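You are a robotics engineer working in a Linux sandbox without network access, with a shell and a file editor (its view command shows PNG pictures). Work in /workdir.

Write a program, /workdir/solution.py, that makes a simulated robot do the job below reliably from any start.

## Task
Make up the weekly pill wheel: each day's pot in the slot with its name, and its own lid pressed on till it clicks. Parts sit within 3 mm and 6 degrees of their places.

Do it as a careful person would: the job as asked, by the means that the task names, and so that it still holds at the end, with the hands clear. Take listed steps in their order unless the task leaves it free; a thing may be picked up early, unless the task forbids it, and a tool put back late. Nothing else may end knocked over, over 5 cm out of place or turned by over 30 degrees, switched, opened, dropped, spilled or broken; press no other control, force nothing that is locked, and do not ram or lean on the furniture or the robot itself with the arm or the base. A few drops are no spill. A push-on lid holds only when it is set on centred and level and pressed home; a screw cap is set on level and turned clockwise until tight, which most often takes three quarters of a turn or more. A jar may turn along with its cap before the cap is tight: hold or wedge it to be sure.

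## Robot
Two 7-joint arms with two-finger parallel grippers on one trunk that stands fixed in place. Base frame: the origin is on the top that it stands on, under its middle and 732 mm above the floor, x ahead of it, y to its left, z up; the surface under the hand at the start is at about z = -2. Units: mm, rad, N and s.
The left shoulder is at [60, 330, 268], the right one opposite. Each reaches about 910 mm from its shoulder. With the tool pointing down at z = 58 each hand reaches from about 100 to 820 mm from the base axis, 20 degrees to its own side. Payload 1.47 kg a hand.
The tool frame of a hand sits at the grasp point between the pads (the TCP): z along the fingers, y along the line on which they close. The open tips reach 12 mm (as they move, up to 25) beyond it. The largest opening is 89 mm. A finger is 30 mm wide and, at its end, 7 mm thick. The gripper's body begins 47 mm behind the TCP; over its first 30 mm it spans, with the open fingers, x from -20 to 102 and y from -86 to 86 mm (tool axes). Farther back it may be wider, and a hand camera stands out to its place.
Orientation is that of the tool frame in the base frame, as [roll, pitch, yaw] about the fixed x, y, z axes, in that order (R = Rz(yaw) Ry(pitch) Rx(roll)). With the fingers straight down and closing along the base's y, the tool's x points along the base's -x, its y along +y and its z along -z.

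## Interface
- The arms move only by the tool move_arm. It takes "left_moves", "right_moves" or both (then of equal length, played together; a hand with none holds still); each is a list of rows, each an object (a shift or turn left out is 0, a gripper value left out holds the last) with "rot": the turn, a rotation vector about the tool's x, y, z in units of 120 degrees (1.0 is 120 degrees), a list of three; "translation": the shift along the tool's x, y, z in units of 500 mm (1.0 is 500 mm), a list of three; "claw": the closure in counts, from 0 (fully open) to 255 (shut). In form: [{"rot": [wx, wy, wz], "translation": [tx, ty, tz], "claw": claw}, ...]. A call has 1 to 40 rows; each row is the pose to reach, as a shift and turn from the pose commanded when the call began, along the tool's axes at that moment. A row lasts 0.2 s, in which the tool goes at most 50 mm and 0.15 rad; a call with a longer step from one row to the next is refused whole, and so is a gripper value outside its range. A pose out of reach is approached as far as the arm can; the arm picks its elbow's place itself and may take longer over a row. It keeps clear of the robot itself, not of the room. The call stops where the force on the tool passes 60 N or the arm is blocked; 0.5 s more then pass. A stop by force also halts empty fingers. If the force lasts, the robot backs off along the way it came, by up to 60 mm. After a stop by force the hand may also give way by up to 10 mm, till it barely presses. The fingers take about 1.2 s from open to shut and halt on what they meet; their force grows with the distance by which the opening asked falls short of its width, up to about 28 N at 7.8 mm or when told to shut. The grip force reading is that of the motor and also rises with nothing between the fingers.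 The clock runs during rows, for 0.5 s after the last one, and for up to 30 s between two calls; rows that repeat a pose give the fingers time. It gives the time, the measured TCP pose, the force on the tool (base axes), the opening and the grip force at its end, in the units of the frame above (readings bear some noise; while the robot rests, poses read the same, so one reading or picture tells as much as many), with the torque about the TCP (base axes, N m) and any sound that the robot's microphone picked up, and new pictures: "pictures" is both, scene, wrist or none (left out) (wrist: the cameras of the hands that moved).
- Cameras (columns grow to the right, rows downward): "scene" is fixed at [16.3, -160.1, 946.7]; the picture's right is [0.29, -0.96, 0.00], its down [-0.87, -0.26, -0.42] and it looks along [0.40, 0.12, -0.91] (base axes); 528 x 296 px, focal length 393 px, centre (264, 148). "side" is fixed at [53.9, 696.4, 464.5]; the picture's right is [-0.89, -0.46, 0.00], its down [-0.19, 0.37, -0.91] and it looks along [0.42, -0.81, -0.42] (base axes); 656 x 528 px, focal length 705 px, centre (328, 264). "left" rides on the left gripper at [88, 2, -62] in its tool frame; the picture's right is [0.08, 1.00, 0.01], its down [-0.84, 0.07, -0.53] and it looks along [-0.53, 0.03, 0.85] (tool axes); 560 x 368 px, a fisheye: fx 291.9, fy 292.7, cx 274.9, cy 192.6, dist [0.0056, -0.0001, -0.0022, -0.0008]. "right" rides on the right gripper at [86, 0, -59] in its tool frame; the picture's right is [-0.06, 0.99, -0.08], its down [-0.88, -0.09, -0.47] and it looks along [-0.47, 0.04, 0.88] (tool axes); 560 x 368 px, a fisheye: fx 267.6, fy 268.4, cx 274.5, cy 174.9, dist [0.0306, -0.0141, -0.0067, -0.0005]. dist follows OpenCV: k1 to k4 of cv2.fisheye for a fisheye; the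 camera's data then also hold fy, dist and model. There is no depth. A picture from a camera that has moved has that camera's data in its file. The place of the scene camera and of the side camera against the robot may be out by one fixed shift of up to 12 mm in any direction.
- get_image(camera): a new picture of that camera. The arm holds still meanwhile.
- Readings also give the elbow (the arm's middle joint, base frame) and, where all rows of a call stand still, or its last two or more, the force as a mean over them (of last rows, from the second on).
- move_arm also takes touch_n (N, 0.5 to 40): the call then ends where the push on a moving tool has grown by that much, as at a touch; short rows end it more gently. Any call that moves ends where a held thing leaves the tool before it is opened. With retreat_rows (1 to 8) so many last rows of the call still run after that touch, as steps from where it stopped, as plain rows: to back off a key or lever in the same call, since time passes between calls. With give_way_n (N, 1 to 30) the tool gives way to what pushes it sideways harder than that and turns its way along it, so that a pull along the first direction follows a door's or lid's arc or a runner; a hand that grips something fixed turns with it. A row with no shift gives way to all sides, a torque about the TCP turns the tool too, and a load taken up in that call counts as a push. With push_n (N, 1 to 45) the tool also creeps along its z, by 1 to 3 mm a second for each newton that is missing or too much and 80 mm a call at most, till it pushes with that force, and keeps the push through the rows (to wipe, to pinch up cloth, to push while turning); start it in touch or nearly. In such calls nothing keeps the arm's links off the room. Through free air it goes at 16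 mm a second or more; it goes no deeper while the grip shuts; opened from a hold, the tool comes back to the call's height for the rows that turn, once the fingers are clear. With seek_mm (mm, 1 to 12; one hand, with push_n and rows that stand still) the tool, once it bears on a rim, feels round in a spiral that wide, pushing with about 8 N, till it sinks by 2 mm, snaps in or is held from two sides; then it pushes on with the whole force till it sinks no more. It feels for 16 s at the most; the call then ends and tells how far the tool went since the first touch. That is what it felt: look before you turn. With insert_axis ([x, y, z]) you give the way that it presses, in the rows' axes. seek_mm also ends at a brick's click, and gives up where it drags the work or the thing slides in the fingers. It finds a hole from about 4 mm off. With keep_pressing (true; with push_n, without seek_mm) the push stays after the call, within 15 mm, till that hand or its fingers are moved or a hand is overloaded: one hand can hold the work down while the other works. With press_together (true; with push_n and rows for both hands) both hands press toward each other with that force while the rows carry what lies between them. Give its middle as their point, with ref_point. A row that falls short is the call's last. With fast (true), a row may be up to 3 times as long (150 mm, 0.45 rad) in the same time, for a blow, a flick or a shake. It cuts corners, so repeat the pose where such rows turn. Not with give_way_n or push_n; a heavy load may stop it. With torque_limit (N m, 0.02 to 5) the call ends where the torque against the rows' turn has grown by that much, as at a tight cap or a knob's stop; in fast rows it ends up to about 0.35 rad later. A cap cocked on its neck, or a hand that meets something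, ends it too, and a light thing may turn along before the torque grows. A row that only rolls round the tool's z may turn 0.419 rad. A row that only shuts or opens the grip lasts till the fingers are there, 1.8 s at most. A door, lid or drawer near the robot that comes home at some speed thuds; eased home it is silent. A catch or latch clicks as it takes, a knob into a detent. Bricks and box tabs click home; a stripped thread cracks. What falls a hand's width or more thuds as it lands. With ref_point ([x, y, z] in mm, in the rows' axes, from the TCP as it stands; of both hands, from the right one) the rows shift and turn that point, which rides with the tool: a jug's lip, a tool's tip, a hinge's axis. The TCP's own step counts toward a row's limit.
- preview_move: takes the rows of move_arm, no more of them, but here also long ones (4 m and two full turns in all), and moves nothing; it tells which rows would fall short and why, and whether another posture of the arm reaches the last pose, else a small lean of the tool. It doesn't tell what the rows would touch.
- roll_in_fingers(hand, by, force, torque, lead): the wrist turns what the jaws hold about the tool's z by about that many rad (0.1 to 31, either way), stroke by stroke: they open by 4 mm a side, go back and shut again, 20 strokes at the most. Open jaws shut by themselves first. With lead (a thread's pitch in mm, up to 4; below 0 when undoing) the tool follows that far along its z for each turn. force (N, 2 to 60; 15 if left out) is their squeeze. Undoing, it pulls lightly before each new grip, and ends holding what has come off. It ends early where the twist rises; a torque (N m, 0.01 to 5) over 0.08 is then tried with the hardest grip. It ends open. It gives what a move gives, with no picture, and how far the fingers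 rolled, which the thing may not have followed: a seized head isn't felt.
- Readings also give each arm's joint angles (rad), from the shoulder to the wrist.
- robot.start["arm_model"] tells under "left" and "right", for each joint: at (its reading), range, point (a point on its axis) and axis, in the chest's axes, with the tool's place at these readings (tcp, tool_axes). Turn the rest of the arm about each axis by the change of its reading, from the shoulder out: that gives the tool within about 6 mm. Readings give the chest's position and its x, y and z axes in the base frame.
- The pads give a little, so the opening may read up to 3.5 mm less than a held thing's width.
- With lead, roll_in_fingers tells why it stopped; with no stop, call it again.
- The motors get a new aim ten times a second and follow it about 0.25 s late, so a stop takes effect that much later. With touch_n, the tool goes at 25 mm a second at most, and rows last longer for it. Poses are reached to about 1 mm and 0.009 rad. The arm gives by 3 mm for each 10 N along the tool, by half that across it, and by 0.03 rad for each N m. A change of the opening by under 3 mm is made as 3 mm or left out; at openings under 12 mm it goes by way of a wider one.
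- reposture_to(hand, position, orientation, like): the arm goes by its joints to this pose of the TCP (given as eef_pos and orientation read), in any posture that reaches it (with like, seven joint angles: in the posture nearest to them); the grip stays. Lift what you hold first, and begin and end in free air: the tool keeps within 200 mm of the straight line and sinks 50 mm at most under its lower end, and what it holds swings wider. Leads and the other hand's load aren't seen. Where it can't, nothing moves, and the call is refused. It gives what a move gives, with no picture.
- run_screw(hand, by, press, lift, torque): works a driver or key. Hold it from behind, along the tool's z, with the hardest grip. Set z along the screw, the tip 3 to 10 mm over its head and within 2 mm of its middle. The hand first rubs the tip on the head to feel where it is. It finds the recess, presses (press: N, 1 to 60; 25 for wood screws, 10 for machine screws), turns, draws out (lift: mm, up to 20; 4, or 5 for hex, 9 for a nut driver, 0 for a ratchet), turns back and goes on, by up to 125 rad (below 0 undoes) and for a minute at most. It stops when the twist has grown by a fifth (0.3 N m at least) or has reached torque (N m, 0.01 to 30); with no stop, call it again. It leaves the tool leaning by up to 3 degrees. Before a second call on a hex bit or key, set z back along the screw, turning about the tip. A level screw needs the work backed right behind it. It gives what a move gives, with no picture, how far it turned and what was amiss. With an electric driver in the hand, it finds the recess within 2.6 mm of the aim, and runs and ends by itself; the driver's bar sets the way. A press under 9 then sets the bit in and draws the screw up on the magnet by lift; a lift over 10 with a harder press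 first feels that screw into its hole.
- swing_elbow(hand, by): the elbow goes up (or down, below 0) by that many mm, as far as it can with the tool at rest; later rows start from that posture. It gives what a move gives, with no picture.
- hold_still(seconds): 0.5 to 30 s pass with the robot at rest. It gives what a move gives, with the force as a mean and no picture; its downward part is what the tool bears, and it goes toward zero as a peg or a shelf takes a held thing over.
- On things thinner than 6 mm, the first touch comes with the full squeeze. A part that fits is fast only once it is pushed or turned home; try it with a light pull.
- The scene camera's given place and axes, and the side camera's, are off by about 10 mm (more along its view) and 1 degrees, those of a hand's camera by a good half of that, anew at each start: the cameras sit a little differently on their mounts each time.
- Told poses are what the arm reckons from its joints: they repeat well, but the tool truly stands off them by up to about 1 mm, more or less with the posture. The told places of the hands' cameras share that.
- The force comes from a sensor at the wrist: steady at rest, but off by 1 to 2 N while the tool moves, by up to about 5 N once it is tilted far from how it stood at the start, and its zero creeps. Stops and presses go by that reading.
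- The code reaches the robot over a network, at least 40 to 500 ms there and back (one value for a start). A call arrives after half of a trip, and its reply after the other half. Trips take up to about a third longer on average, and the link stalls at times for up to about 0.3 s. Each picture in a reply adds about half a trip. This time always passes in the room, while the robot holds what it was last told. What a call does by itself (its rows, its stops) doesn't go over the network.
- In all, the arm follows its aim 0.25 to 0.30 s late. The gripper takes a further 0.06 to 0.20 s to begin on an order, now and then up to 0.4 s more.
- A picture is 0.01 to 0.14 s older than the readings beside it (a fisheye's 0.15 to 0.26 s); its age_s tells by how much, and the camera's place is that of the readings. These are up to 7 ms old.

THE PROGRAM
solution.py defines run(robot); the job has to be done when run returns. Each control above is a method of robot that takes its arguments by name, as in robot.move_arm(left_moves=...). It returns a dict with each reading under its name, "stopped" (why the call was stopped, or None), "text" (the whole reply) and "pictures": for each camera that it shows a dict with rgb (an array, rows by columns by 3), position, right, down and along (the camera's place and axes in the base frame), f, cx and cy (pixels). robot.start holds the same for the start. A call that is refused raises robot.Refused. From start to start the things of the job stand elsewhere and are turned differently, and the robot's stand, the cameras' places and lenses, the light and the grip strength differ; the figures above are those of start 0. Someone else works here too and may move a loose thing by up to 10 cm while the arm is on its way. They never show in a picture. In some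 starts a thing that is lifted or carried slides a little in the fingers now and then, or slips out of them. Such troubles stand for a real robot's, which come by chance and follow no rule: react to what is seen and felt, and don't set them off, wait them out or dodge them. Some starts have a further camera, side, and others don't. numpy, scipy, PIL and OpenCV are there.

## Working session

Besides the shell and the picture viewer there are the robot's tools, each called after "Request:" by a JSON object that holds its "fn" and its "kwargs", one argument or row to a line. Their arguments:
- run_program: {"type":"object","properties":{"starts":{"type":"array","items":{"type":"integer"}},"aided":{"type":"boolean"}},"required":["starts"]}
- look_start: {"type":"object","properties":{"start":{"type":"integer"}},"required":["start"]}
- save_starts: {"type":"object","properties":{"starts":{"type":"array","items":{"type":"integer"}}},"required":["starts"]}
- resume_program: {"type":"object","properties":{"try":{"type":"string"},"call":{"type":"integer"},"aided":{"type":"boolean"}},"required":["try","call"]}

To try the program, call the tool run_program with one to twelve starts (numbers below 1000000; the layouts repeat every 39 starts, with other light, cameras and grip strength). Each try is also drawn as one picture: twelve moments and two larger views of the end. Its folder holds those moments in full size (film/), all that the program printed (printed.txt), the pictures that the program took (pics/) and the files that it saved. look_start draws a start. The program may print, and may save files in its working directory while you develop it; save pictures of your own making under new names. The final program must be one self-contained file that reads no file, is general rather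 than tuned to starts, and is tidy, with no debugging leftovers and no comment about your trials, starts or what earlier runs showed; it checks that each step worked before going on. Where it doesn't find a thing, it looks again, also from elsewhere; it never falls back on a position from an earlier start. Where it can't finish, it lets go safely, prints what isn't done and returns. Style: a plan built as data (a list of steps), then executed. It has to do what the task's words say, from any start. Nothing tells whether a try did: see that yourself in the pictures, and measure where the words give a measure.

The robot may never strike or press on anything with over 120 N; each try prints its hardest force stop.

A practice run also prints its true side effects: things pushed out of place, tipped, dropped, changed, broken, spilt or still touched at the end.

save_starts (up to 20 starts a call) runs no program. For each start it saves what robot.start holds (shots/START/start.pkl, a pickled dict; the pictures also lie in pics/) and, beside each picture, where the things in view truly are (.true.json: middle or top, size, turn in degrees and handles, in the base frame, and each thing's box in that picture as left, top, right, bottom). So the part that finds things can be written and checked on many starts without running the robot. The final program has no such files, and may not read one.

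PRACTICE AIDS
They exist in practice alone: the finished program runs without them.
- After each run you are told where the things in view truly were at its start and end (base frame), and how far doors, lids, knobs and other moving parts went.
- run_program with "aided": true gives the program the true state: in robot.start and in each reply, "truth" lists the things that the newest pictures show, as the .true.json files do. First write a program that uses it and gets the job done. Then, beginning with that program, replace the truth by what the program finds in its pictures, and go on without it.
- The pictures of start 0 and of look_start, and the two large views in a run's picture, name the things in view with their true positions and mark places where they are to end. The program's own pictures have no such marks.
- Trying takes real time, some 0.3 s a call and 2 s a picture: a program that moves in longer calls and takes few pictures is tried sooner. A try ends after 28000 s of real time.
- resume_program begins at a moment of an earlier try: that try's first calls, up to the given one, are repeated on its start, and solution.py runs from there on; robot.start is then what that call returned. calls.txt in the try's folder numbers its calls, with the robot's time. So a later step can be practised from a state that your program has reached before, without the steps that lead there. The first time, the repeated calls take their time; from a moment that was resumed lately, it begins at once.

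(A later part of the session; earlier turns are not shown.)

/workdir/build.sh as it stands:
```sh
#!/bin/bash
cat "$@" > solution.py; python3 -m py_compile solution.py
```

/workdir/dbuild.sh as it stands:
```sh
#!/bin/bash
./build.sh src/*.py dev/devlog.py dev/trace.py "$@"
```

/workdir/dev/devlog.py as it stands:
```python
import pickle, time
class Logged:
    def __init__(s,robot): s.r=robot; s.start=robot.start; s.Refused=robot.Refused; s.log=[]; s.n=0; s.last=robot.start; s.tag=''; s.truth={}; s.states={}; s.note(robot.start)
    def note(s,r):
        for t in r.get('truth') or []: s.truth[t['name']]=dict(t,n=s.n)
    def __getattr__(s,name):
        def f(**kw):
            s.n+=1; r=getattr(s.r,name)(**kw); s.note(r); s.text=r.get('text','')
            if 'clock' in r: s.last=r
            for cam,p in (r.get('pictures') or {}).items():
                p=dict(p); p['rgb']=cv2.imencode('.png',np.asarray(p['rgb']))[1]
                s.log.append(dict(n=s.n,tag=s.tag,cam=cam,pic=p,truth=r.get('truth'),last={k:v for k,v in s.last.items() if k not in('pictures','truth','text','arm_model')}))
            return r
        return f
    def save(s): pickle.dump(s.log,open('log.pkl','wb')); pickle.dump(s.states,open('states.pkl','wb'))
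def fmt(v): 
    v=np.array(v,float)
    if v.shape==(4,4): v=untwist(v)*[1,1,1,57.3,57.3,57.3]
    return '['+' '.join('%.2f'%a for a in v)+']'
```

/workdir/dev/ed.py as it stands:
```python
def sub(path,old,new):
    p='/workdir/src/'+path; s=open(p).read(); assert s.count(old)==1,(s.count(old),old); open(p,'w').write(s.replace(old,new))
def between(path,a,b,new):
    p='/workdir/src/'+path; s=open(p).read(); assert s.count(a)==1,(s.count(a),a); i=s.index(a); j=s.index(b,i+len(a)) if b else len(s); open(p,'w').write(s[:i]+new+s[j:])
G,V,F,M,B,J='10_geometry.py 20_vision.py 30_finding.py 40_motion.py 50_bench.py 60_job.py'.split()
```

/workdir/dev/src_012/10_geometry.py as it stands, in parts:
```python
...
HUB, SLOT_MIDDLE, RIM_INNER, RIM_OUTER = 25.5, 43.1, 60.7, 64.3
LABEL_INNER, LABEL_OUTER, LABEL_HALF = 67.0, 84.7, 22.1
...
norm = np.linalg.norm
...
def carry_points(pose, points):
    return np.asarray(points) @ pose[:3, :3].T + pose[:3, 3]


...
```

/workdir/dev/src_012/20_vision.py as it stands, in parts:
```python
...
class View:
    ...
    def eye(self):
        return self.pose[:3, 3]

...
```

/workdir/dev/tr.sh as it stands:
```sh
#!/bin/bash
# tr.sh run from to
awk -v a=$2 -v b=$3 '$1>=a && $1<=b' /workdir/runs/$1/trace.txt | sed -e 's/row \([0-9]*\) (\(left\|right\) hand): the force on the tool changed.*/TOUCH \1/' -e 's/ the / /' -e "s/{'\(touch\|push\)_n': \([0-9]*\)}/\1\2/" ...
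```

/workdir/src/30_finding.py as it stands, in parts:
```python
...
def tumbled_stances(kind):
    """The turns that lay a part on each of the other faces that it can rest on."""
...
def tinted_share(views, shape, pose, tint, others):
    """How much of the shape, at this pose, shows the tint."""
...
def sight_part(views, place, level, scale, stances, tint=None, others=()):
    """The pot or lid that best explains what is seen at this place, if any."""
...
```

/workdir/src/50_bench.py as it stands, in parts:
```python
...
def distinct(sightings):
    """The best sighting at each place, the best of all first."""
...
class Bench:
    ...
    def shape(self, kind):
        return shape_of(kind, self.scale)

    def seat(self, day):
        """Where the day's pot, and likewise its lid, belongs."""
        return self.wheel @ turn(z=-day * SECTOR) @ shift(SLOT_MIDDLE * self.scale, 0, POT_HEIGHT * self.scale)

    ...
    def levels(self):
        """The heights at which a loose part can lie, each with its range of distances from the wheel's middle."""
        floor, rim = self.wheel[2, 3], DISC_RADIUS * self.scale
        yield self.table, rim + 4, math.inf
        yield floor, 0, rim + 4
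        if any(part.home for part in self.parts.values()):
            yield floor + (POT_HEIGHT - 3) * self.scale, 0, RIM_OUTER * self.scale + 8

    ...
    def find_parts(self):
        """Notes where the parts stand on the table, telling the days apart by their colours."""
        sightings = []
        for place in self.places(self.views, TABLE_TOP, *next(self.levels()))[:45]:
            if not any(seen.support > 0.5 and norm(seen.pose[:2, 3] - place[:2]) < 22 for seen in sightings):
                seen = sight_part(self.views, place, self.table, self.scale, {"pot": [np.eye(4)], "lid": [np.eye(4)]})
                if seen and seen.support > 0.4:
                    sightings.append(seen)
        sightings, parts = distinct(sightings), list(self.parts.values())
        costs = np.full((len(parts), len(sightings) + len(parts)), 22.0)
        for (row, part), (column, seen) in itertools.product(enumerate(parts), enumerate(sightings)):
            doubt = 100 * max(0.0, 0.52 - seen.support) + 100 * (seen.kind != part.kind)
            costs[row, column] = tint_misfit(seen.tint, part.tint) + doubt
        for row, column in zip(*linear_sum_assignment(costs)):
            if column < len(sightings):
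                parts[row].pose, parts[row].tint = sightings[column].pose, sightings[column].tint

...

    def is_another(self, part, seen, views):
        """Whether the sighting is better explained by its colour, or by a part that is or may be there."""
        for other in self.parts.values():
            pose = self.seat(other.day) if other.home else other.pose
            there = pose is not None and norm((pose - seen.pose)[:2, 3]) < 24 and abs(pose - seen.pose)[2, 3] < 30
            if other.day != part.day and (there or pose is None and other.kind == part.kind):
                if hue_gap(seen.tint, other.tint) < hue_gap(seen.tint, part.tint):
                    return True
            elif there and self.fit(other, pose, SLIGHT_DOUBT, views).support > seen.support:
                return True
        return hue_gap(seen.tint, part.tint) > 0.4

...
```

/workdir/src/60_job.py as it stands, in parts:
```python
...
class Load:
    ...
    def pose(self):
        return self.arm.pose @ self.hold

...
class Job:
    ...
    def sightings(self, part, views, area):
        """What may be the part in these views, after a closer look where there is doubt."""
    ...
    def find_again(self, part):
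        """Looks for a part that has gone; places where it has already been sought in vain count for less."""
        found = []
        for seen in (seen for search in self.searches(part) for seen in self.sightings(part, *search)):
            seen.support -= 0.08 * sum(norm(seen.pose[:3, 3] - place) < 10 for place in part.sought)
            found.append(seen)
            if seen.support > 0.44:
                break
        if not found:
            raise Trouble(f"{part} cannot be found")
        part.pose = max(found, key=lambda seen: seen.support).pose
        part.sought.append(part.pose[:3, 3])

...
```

```bash
cd /workdir && dev/tr.sh 018_start142 190 226 150; echo; dev/tr.sh 018_start101 112 146 150
```

```text
191 322  fit Wednesday pot [0.01 -0.02 -0.18 -0.10 0.06 -0.14] 0.72 107
191 322  fit Wednesday pot [-0.02 0.10 2.70 -0.17 0.10 -0.13] 0.72 107
191 322  wheel 0.4 [278.66 291.25 15.95 -0.00 -0.00 -153.51]
192 327  move l 19 touch4 [0.70 -0.21 -6.02] F [0.10 0.10 0.50] gap 2.8  TOUCH 18
192 327  left 0.0
193 329  move l 1  [0.30 0.29 -0.60] F [0.10 0.30 0.30] gap 6.4   
195 331  wheel 0.3 [278.47 291.40 15.71 -0.00 -0.00 -153.56]
195 331  fit Wednesday pot [0.18 0.50 -1.41 2.05 0.52 -0.19] 0.76 178
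195 331 ===== seat Thursday pot real 689
196 331  grasp left ('wall', 1, 0, 0) True [200.36 460.57 29.83] tilt 0
198 335  fit Thursday pot [-0.83 0.13 -1.06 -0.09 1.48 0.20] 0.70 178
200 336  fit Thursday pot [0.18 0.62 -0.33 -1.12 0.31 0.25] 0.64 319
200 336  fit Thursday pot [0.06 0.24 0.09 0.87 -0.81 -0.03] 0.64 140
201 340  move l 10 touch4 [0.37 -0.93 -0.42] F [0.10 0.70 0.40] gap 6.4   
202 341  move l 1  [0.26 -0.64 -0.41] F [0.20 0.80 0.40] gap 2.8   
206 345  fit Thursday pot [0.24 0.33 0.11 0.19 0.02 -0.16] 0.65 108
206 345  fit Thursday pot [0.25 0.36 3.08 0.34 0.13 -0.15] 0.66 107
206 345  wheel 0.9 [279.39 291.40 15.62 -0.00 -0.00 -153.52]
207 349  move l 19 touch4 [-0.09 0.34 -12.14] F [-0.50 0.60 0.30] gap 2.8  TOUCH 15
208 351  move l 7 touch7 [-0.20 0.04 -11.94] F [-0.70 0.60 0.20] gap 2.8  TOUCH 4
208 351  left 5.9
209 354  move l 15 touch4 [0.13 0.07 -13.33] F [-0.40 0.70 0.10] gap 2.8  TOUCH 10
210 355  move l 8 touch7 [0.10 -0.29 -13.13] F [-0.10 0.20 0.10] gap 2.8  TOUCH 4
210 355  left 7.1
211 358  move l 15 touch4 [0.06 -0.06 -11.74] F [-0.10 -0.40 -0.10] gap 2.8  TOUCH 11
212 360  move l 7 touch7 [0.52 0.21 -11.44] F [-0.50 0.00 0.70] gap 2.8  TOUCH 4
212 360  left 5.4
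213 362  move l 15 touch4 [0.04 -0.10 -12.34] F [0.10 0.50 0.40] gap 2.8  TOUCH 11
214 364  move l 7 touch7 [-0.24 -0.14 -12.04] F [-0.10 0.80 0.40] gap 2.8  TOUCH 4
214 364  left 6.0
215 367  move l 15 touch4 [0.50 0.73 -12.33] F [0.00 0.10 -0.10] gap 2.8  TOUCH 11
216 368  move l 7 touch7 [0.45 0.51 -12.43] F [-0.20 0.10 0.50] gap 2.8  TOUCH 4
216 368  left 6.4
216 368 PRINT Trying to seat Thursday pot: the Thursday pot did not go down into its place
217 370  set aside
218 370  fit Thursday pot [0.06 0.19 0.30 0.19 -0.00 0.02] 0.71 106
218 370  fit Thursday pot [0.11 0.10 3.37 0.32 0.05 0.06] 0.71 106
219 370  set down 385 397 22 0 lean 0
221 378  move l 20 touch3 [0.94 -0.13 -4.47] F [0.10 0.50 0.00] gap 2.8  TOUCH 20
222 380  move l 1  [0.03 -0.22 -0.50] F [0.00 0.30 0.10] gap 6.0   
224 382  grasp left ('wall', 0, 0, 0) True [385.66 396.55 21.96] tilt 0
226 389  fit Thursday pot [-0.41 -0.71 1.04 -0.31 0.64 -0.42] 0.79 178

113 188  wheel 0.3 [371.26 61.79 18.01 0.00 0.00 113.90]
113 188  fit Tuesday pot [0.15 0.10 -0.14 -0.46 0.11 0.20] 0.72 149
113 188 ===== seat Wednesday pot real 471
115 194  move r 25  [-0.14 -0.39 -2.00] F [-0.20 -0.20 -0.20] gap 0.0   
116 194  grasp left ('wall', 1, 0, 0) True [475.21 384.05 28.05] tilt 9
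118 198  fit Wednesday pot [-0.12 -1.06 0.28 -0.28 0.08 -0.11] 0.86 178
120 200  fit Wednesday pot [0.08 0.08 0.13 -0.16 -0.12 -0.06] 0.83 336
120 200  fit Wednesday pot [0.07 0.16 -0.07 0.22 0.14 0.34] 0.82 158
121 203  move l 9 touch4 [-0.30 -0.41 -0.42] F [-0.30 0.30 0.10] gap 6.1   
122 204  move l 1  [-0.39 -0.36 -0.44] F [-0.20 0.30 0.10] gap 3.2   
126 214  fit Wednesday pot [0.29 0.22 -0.18 -0.08 0.06 0.06] 0.77 120
126 214  fit Wednesday pot [0.28 0.35 2.66 -0.16 0.17 0.13] 0.77 120
126 214  wheel 0.4 [370.86 61.84 17.97 0.00 0.00 113.88]
127 218  move l 19 touch4 [0.09 0.89 -11.32] F [-0.40 0.50 0.50] gap 3.2  TOUCH 16
128 219  move l 7 touch7 [0.66 0.60 -11.32] F [-0.20 0.50 0.50] gap 3.2  TOUCH 5
128 219  left 5.3
129 222  move l 15 touch4 [-0.32 0.52 -11.32] F [-0.50 0.40 0.90] gap 3.2  TOUCH 12
130 224  move l 7 touch7 [-0.19 0.34 -11.32] F [-0.70 0.60 0.60] gap 3.2  TOUCH 5
130 224  left 5.3
131 227  move l 15 touch4 [0.39 0.33 -11.22] F [0.20 0.00 1.00] gap 3.2  TOUCH 12
132 228  move l 7 touch7 [0.62 0.17 -11.22] F [-0.40 0.10 0.80] gap 3.2  TOUCH 5
132 228  left 5.2
133 230  move l 15 touch4 [0.01 0.10 -18.62] F [-0.30 0.60 0.20] gap 3.2  TOUCH 7
134 233  move l 10 touch7 [-0.04 -0.03 -11.02] F [0.40 1.00 0.70] gap 3.2  TOUCH 8
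134 233  left 5.0
135 235  move l 15 touch4 [0.22 0.71 -18.32] F [-1.00 0.20 -0.50] gap 3.2  TOUCH 8
136 237  move l 10 touch7 [0.18 0.48 -11.12] F [-0.80 0.30 0.50] gap 3.2  TOUCH 8
136 237  left 5.1
136 237 PRINT Trying to seat Wednesday pot: the Wednesday pot did not go down into its place
137 239  set aside
138 239  fit Wednesday pot [0.06 -1.64 -2.88 0.35 -0.22 0.03] 0.63 115
138 239  fit Wednesday pot [-0.17 -0.15 -1.98 0.04 0.08 0.01] 0.77 120
139 239  set down 501 137 25 0 lean 0
141 247  move l 20 touch3 [0.10 -0.28 -5.89] F [-0.40 0.40 0.50] gap 3.2  TOUCH 20
142 248  move l 1  [0.21 -0.26 -0.60] F [-0.40 0.10 0.00] gap 6.1   
144 250  grasp left ('wall', 0, 0, 0) True [501.10 136.79 26.10] tilt 0
146 257  fit Wednesday pot [0.19 0.39 0.03 -0.56 0.22 -0.14] 0.84 178
```

```bash
cd /workdir/dev && cat > e9.py <<'E'
from ed import *
between(B,'''        sightings = []
        label = carry_points''','''    def is_another''','''        sightings, shape = [], self.shape(part.kind)
        label = carry_points(self.seat(part.day), (((LABEL_INNER + LABEL_OUTER) / 2 - SLOT_MIDDLE) * self.scale, 0, 0))
        for level, inner, outer in self.levels():
            places = self.places(views, area, level, inner, outer, part.tint)
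            loose = [other.pose[:2, 3] for other in self.parts.values() if other.pose is not None and not other.home]
            for place in [place for place in places if all(norm(place[:2] - other) > 16 for other in loose)][:6]:
                near = self.near(place)
                for stances, doubt in (([np.eye(4)], 0), (tumbled_stances(part.kind), 0.08)):
                    seen = sight_part(views, place, level, self.scale, {part.kind: stances}, part.tint, near)
                    if seen and not self.is_another(part, seen, views):
                        seen.support -= max(0.0, 0.6 - tinted_share(views, shape, seen.pose, part.tint, near))
                        seen.support -= doubt + 0.2 * (norm(seen.pose[:2, 3] - label[:2]) < 14)
                        sightings.append(seen)
                        if seen.support > 0.6:
                            return [seen]
        return distinct(seen for seen in sightings if seen.support > 0.3)

''')
sub(J,'''        """Looks for a part that has gone; places where it has already been sought in vain count for less."""''','''        """Looks for a part that has gone; doubtful places where it has been sought in vain count for less."""''')
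sub(J,'''            seen.support -= 0.08 * sum(norm(seen.pose[:3, 3] - place) < 10 for place in part.sought)
''','''            if seen.support < 0.55:
                seen.support -= 0.08 * sum(norm(seen.pose[:3, 3] - place) < 10 for place in part.sought)
''')
E
python3 e9.py; OMP_NUM_THREADS=1 python3 t23.py
```

```text
rt100 95 the Monday lid [ 386. -256.   13.] 138 0.56 fill 1.00
rt100 101 the Monday lid [ 387. -256.   13.] 137 0.57 fill 1.00
rt100 197 the Tuesday lid [ 441. -148.   13.] 138 0.55 fill 1.00
rt100 211 the Tuesday lid [ 441. -148.   14.] 138 0.51 fill 1.00
rt100 366 the Friday lid [ 398. -121.   16.] 112 0.53 fill 1.00
art99 189 the Monday pot [ 480. -185.   28.] 2 0.59 fill 0.77
art99 212 the Tuesday pot [302. 100.   1.] 178 0.55 fill 0.87
art99 218 the Tuesday pot [301. 100.   3.] 178 0.57 fill 0.84
rt110 329 the Saturday lid [211. -75.   7.] 1 0.37 fill 0.79
rt110 392 the Saturday lid [218. 177.  22.] 15 0.31 fill 0.71
art98 94 the Monday pot [415. 338.  21.] 87 0.60 fill 1.00
art98 112 the Monday pot [476. 383.  16.] 90 0.61 fill 1.00
art99 177 the Wednesday lid [ 167. -230.   10.] 139 0.37 fill 1.00
art99 189 the Wednesday lid [ 167. -229.   10.] 137 0.46 fill 1.00
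art99 420 the Sunday lid [ 510. -225.   14.] 14 0.44 fill 1.00
art95 81 the Sunday lid [ 279. -305.    2.] 17 0.50 fill 1.00
```

```bash
cd /workdir && dev/tr.sh 018_start102 250 270 150; echo; dev/tr.sh 018_start108 184 200 150; echo; dev/tr.sh 018_start113 204 220 150; echo;  dev/tr.sh 018_start108 280 302 150
```

```text
250 424  move r 1  [0.07 -0.12 -1.46] F [-0.50 0.00 0.30] gap 22.8   
251 426 ===== click Tuesday lid on real 808
254 430  grasp left ('ends', 0, 0, 0) True [170.61 -238.95 9.36] tilt 20
255 435  move l 21  [-1.50 0.24 -4.04] F [0.20 -0.30 0.20] gap 22.8   
256 436  move l 1  [-0.10 0.35 -0.46] F [0.10 -0.20 0.20] gap 22.8   
257 436  fit Tuesday lid [0.21 -0.55 -0.95 1.46 0.59 0.30] 0.69 124
259 439  fit Tuesday lid [-0.05 0.62 0.23 -2.11 1.16 -0.14] 0.68 234
259 439  fit Tuesday lid [-0.01 0.18 0.21 -0.12 0.04 -0.05] 0.72 109
260 440  move l 9 touch4 [-2.66 -0.53 -25.75] F [0.20 -0.40 0.20] gap 22.8   
260 440 PRINT Trying to click Tuesday lid on: the fingers did not get down round the Tuesday lid
261 441  move l 7  [-2.39 -1.60 38.39] F [0.30 -0.30 0.30] gap 22.8   
263 447  move l 21  [-1.82 -0.52 1.00] F [-0.10 -0.60 0.40] gap 0.0   
263 447  twisted left [-2.2  1.4  2.5  2.2 -0.8  2.1  0.9]
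264 450  posture left True [-0.8 -0.7 -0.   2.3 -0.   1.5 -0.2]
266 452  move l 1  [-0.04 0.94 0.00] F [-0.10 -0.50 0.30] gap 0.0   
267 452  grasp right ('sides', 1, 0, -0.3) False [170.91 -239.17 8.75] tilt 19
269 456  fit Tuesday lid [0.43 -1.81 0.20 0.28 -0.88 -0.33] 0.67 146

186 385  grasp left ('wall', 0, 0, 0) True [484.69 384.71 32.19] tilt 9
188 389  fit Sunday pot [-0.03 -0.27 0.08 -0.30 0.07 -0.54] 0.57 178
190 392  fit Sunday pot [0.03 -0.20 -0.38 -0.23 0.10 0.00] 0.56 336
190 392  fit Sunday pot [0.02 -0.06 -0.10 -0.01 0.08 -0.01] 0.55 158
191 395  move l 10 touch4 [-0.02 -1.27 -14.30] F [0.80 0.60 0.80] gap 6.0  TOUCH 8
191 395 PRINT Trying to seat Sunday pot: the fingers did not get down round the Sunday pot
193 398  grasp left ('wall', 0, 0, 0) True [484.21 384.52 31.96] tilt 9
194 400  move l 1  [0.44 0.00 -0.83] F [0.40 0.20 0.00] gap 6.0   
195 400  fit Sunday pot [-0.64 0.12 0.10 0.45 0.07 0.14] 0.58 178
197 402  fit Sunday pot [0.12 -0.03 0.08 0.02 -0.33 0.21] 0.56 336
197 402  fit Sunday pot [0.12 0.00 0.01 -0.10 0.01 -0.03] 0.55 158
198 406  move l 9 touch4 [0.63 -0.05 -0.55] F [0.00 0.30 -0.10] gap 6.0   
199 408  move l 1  [0.65 -0.13 -0.66] F [0.40 0.20 -0.30] gap 3.1   

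204 363  wheel 0.2 [311.09 -8.29 19.89 0.00 0.00 -23.55]
204 363  fit Saturday pot [0.02 -0.14 0.39 -0.56 0.07 -0.23] 0.76 151
204 363 ===== seat Sunday pot real 710
207 370  grasp left ('wall', 1, 0, 0) True [165.11 -215.32 33.96] tilt 1
209 375  fit Sunday pot [-0.03 -1.21 0.01 -0.65 -0.04 0.77] 0.79 178
211 377  fit Sunday pot [0.12 -0.00 0.60 -0.81 -0.56 -0.17] 0.73 321
211 377  fit Sunday pot [0.05 0.51 -0.22 0.63 0.11 0.03] 0.76 143
212 380  move l 9 touch4 [1.40 0.42 -13.34] F [0.30 0.70 1.60] gap 6.0  TOUCH 8
212 380 PRINT Trying to seat Sunday pot: the fingers did not get down round the Sunday pot
213 382  move l 7  [-0.00 -0.56 15.41] F [0.00 -0.20 -0.30] gap 6.0   
214 382  noreach l left hand would fall short: row 1, 3 (row 1: arm would meet the other arm; short by 8.0 mm and 0.0 rad; another posture of the arm 
215 382  noreach l left hand would fall short: row 13, 15, 16, 17, 18, 19, 20, 21, 22 (row 13: arm would meet the other arm; short by 52.0 mm and 0.08
218 387  grasp right ('body', 1, 0, -0.15) False [166.31 -215.10 34.54] tilt 1
220 390  fit Sunday pot [-0.35 0.58 -0.44 0.89 0.62 0.31] 0.80 178

280 576  fit Friday lid [0.33 0.22 -0.13 -0.92 -2.12 -0.25] 0.69 130
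282 578  fit Friday lid [0.17 -0.04 0.42 -0.50 -0.33 0.14] 0.63 253
282 578  fit Friday lid [-0.10 -0.10 0.02 0.14 0.09 0.09] 0.57 124
283 582  move r 8 touch4 [-1.11 0.49 -0.13] F [-0.10 0.00 -0.30] gap 18.7   
284 584  move r 1  [-0.61 0.50 -0.13] F [-0.10 -0.10 -0.40] gap 12.5   
288 591  fit Friday lid [0.87 -0.32 -1.33 -0.04 0.09 -0.16] 0.51 85
288 591  fit Friday lid [0.09 -0.25 0.43 -0.10 0.12 -0.24] 0.55 86
288 591  wheel 0.6 [367.02 44.80 22.22 -0.00 -0.00 -161.77]
288 591  fit Friday pot [0.43 -0.33 0.04 -0.00 -0.01 0.07] 0.48 138
289 595  move r 17 touch4 [0.98 -0.43 -11.23] F [0.20 0.10 0.60] gap 12.5  TOUCH 14
290 598  move r 7 touch7 [1.30 -0.27 -11.13] F [0.50 -0.40 2.60] gap 12.5  TOUCH 5
290 598  left 5.1
291 601  move r 15 touch4 [0.66 -0.63 -11.24] F [0.20 -0.40 2.10] gap 12.5  TOUCH 13
292 603  move r 7 touch7 [0.61 -0.22 -11.14] F [0.40 -0.20 2.80] gap 12.5  TOUCH 6
292 603  left 5.1
293 606  move r 15 touch4 [-0.20 0.77 -15.63] F [0.20 -0.20 0.40] gap 12.5  TOUCH 9
294 608  move r 9 touch7 [0.23 0.21 -15.23] F [0.30 -0.20 0.40] gap 12.5  TOUCH 5
294 608  left 9.2
295 611  move r 14 touch4 [0.43 0.55 -15.43] F [-0.40 0.00 0.20] gap 12.5  TOUCH 8
296 613  move r 9 touch7 [0.32 0.47 -15.13] F [0.10 0.10 -0.40] gap 12.5  TOUCH 5
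296 613  left 9.1
297 615  move r 14 touch4 [0.34 0.55 -15.13] F [0.20 -0.10 0.10] gap 12.5  TOUCH 9
298 617  move r 9 touch7 [0.15 0.57 -15.03] F [0.00 -0.30 0.90] gap 12.5  TOUCH 5
298 617  left 9.0
298 617 PRINT Trying to click Friday lid on: the Friday lid did not go down into its place
299 620  set aside
300 620  fit Friday lid [-0.12 0.15 -0.28 -0.05 -0.03 -0.25] 0.58 98
300 620  fit Friday lid [-0.47 0.01 2.20 -0.20 -0.08 -0.32] 0.64 87
301 620  set down 207 -48 4 0 lean 0
```

```bash
cd /workdir; grep -n "tinted_share" src/*.py; dev/tr.sh 018_start108 302 330 150; grep -h " left [0-9-]" runs/018_*/trace.txt | awk '{print int($4+0.5)}' | sort -n | uniq -c | tr '\n' ' '
```

```text
src/30_finding.py:136:def tinted_share(views, shape, pose, tint, others):
src/50_bench.py:129:                        seen.support -= max(0.0, 0.6 - tinted_share(views, shape, seen.pose, part.tint, near))
303 631  move r 20 touch3 [-0.09 0.11 -8.51] F [0.00 0.20 -0.10] gap 12.5  TOUCH 18
304 633  move r 1  [-0.08 0.03 -0.60] F [-0.10 0.20 -0.40] gap 19.2   
306 635  grasp right ('ends', 0, 0, 0) True [206.87 -47.80 7.29] tilt 0
308 640  fit Friday lid [-2.77 0.86 -0.92 0.43 0.54 0.06] 0.77 126
310 643  fit Friday lid [0.09 -0.46 -1.34 -0.84 -0.93 0.09] 0.74 232
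310 643  fit Friday lid [0.04 0.09 -0.04 0.16 -0.20 0.15] 0.74 107
311 647  move r 9 touch4 [0.06 0.25 -0.02] F [-0.10 0.10 -0.40] gap 23.3   
312 648  move r 1  [0.16 0.24 -0.02] F [-0.10 0.10 -0.40] gap 17.3   
316 655  fit Friday lid [-0.15 -0.03 -0.11 0.02 -0.03 -0.18] 0.45 69
316 655  fit Friday lid [-0.05 -0.21 2.56 0.07 0.00 -0.13] 0.43 58
316 655  wheel 0.3 [366.85 44.97 22.17 -0.00 -0.00 -161.80]
316 655  fit Friday pot [0.09 0.72 -0.03 -0.01 0.00 0.12] 0.64 85
317 660  move r 17 touch4 [-0.35 0.10 -8.55] F [0.00 0.10 0.20] gap 17.3  TOUCH 15
317 660  left 2.6
318 662  move r 5 push12 [1.11 0.31 0.70] F [-1.30 -1.00 11.90] gap 17.3 snap  
319 663  move r 1  [-0.01 -0.10 -0.10] F [-0.80 -1.00 7.30] gap 17.3   
320 665  move r 1  [-0.01 -0.09 -1.59] F [0.00 0.20 -0.60] gap 23.3   
321 668  move r 5  [-1.10 0.31 3.49] F [-0.30 0.30 -0.40] gap 23.3   
321 668 ===== click Saturday lid on real 1170
322 668  grasp right ('ends', 0, 0, 0) True [419.21 -93.98 10.72] tilt 2
324 671  fit Saturday lid [-0.35 0.22 -0.03 0.23 -0.83 0.17] 0.65 125
326 674  fit Saturday lid [-0.13 -0.11 -0.16 -0.01 -0.96 0.37] 0.59 231
326 674  fit Saturday lid [-0.17 0.11 0.15 0.13 -0.06 -0.09] 0.57 106
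327 678  move r 9 touch4 [-0.28 -0.33 0.44] F [-0.20 0.00 -0.50] gap 23.3   
328 680  move r 1  [-0.28 -0.33 0.54] F [-0.10 0.00 -0.40] gap 17.3   
     68 0      38 1      50 2       9 3       1 4       8 5       4 6       6 7       2 8       5 9       1 10 
```

```bash
cd /workdir && ./dbuild.sh && python3 -c "import ast;ast.parse(open('solution.py').read())" && wc -l solution.py
```

```text
1712 solution.py
```

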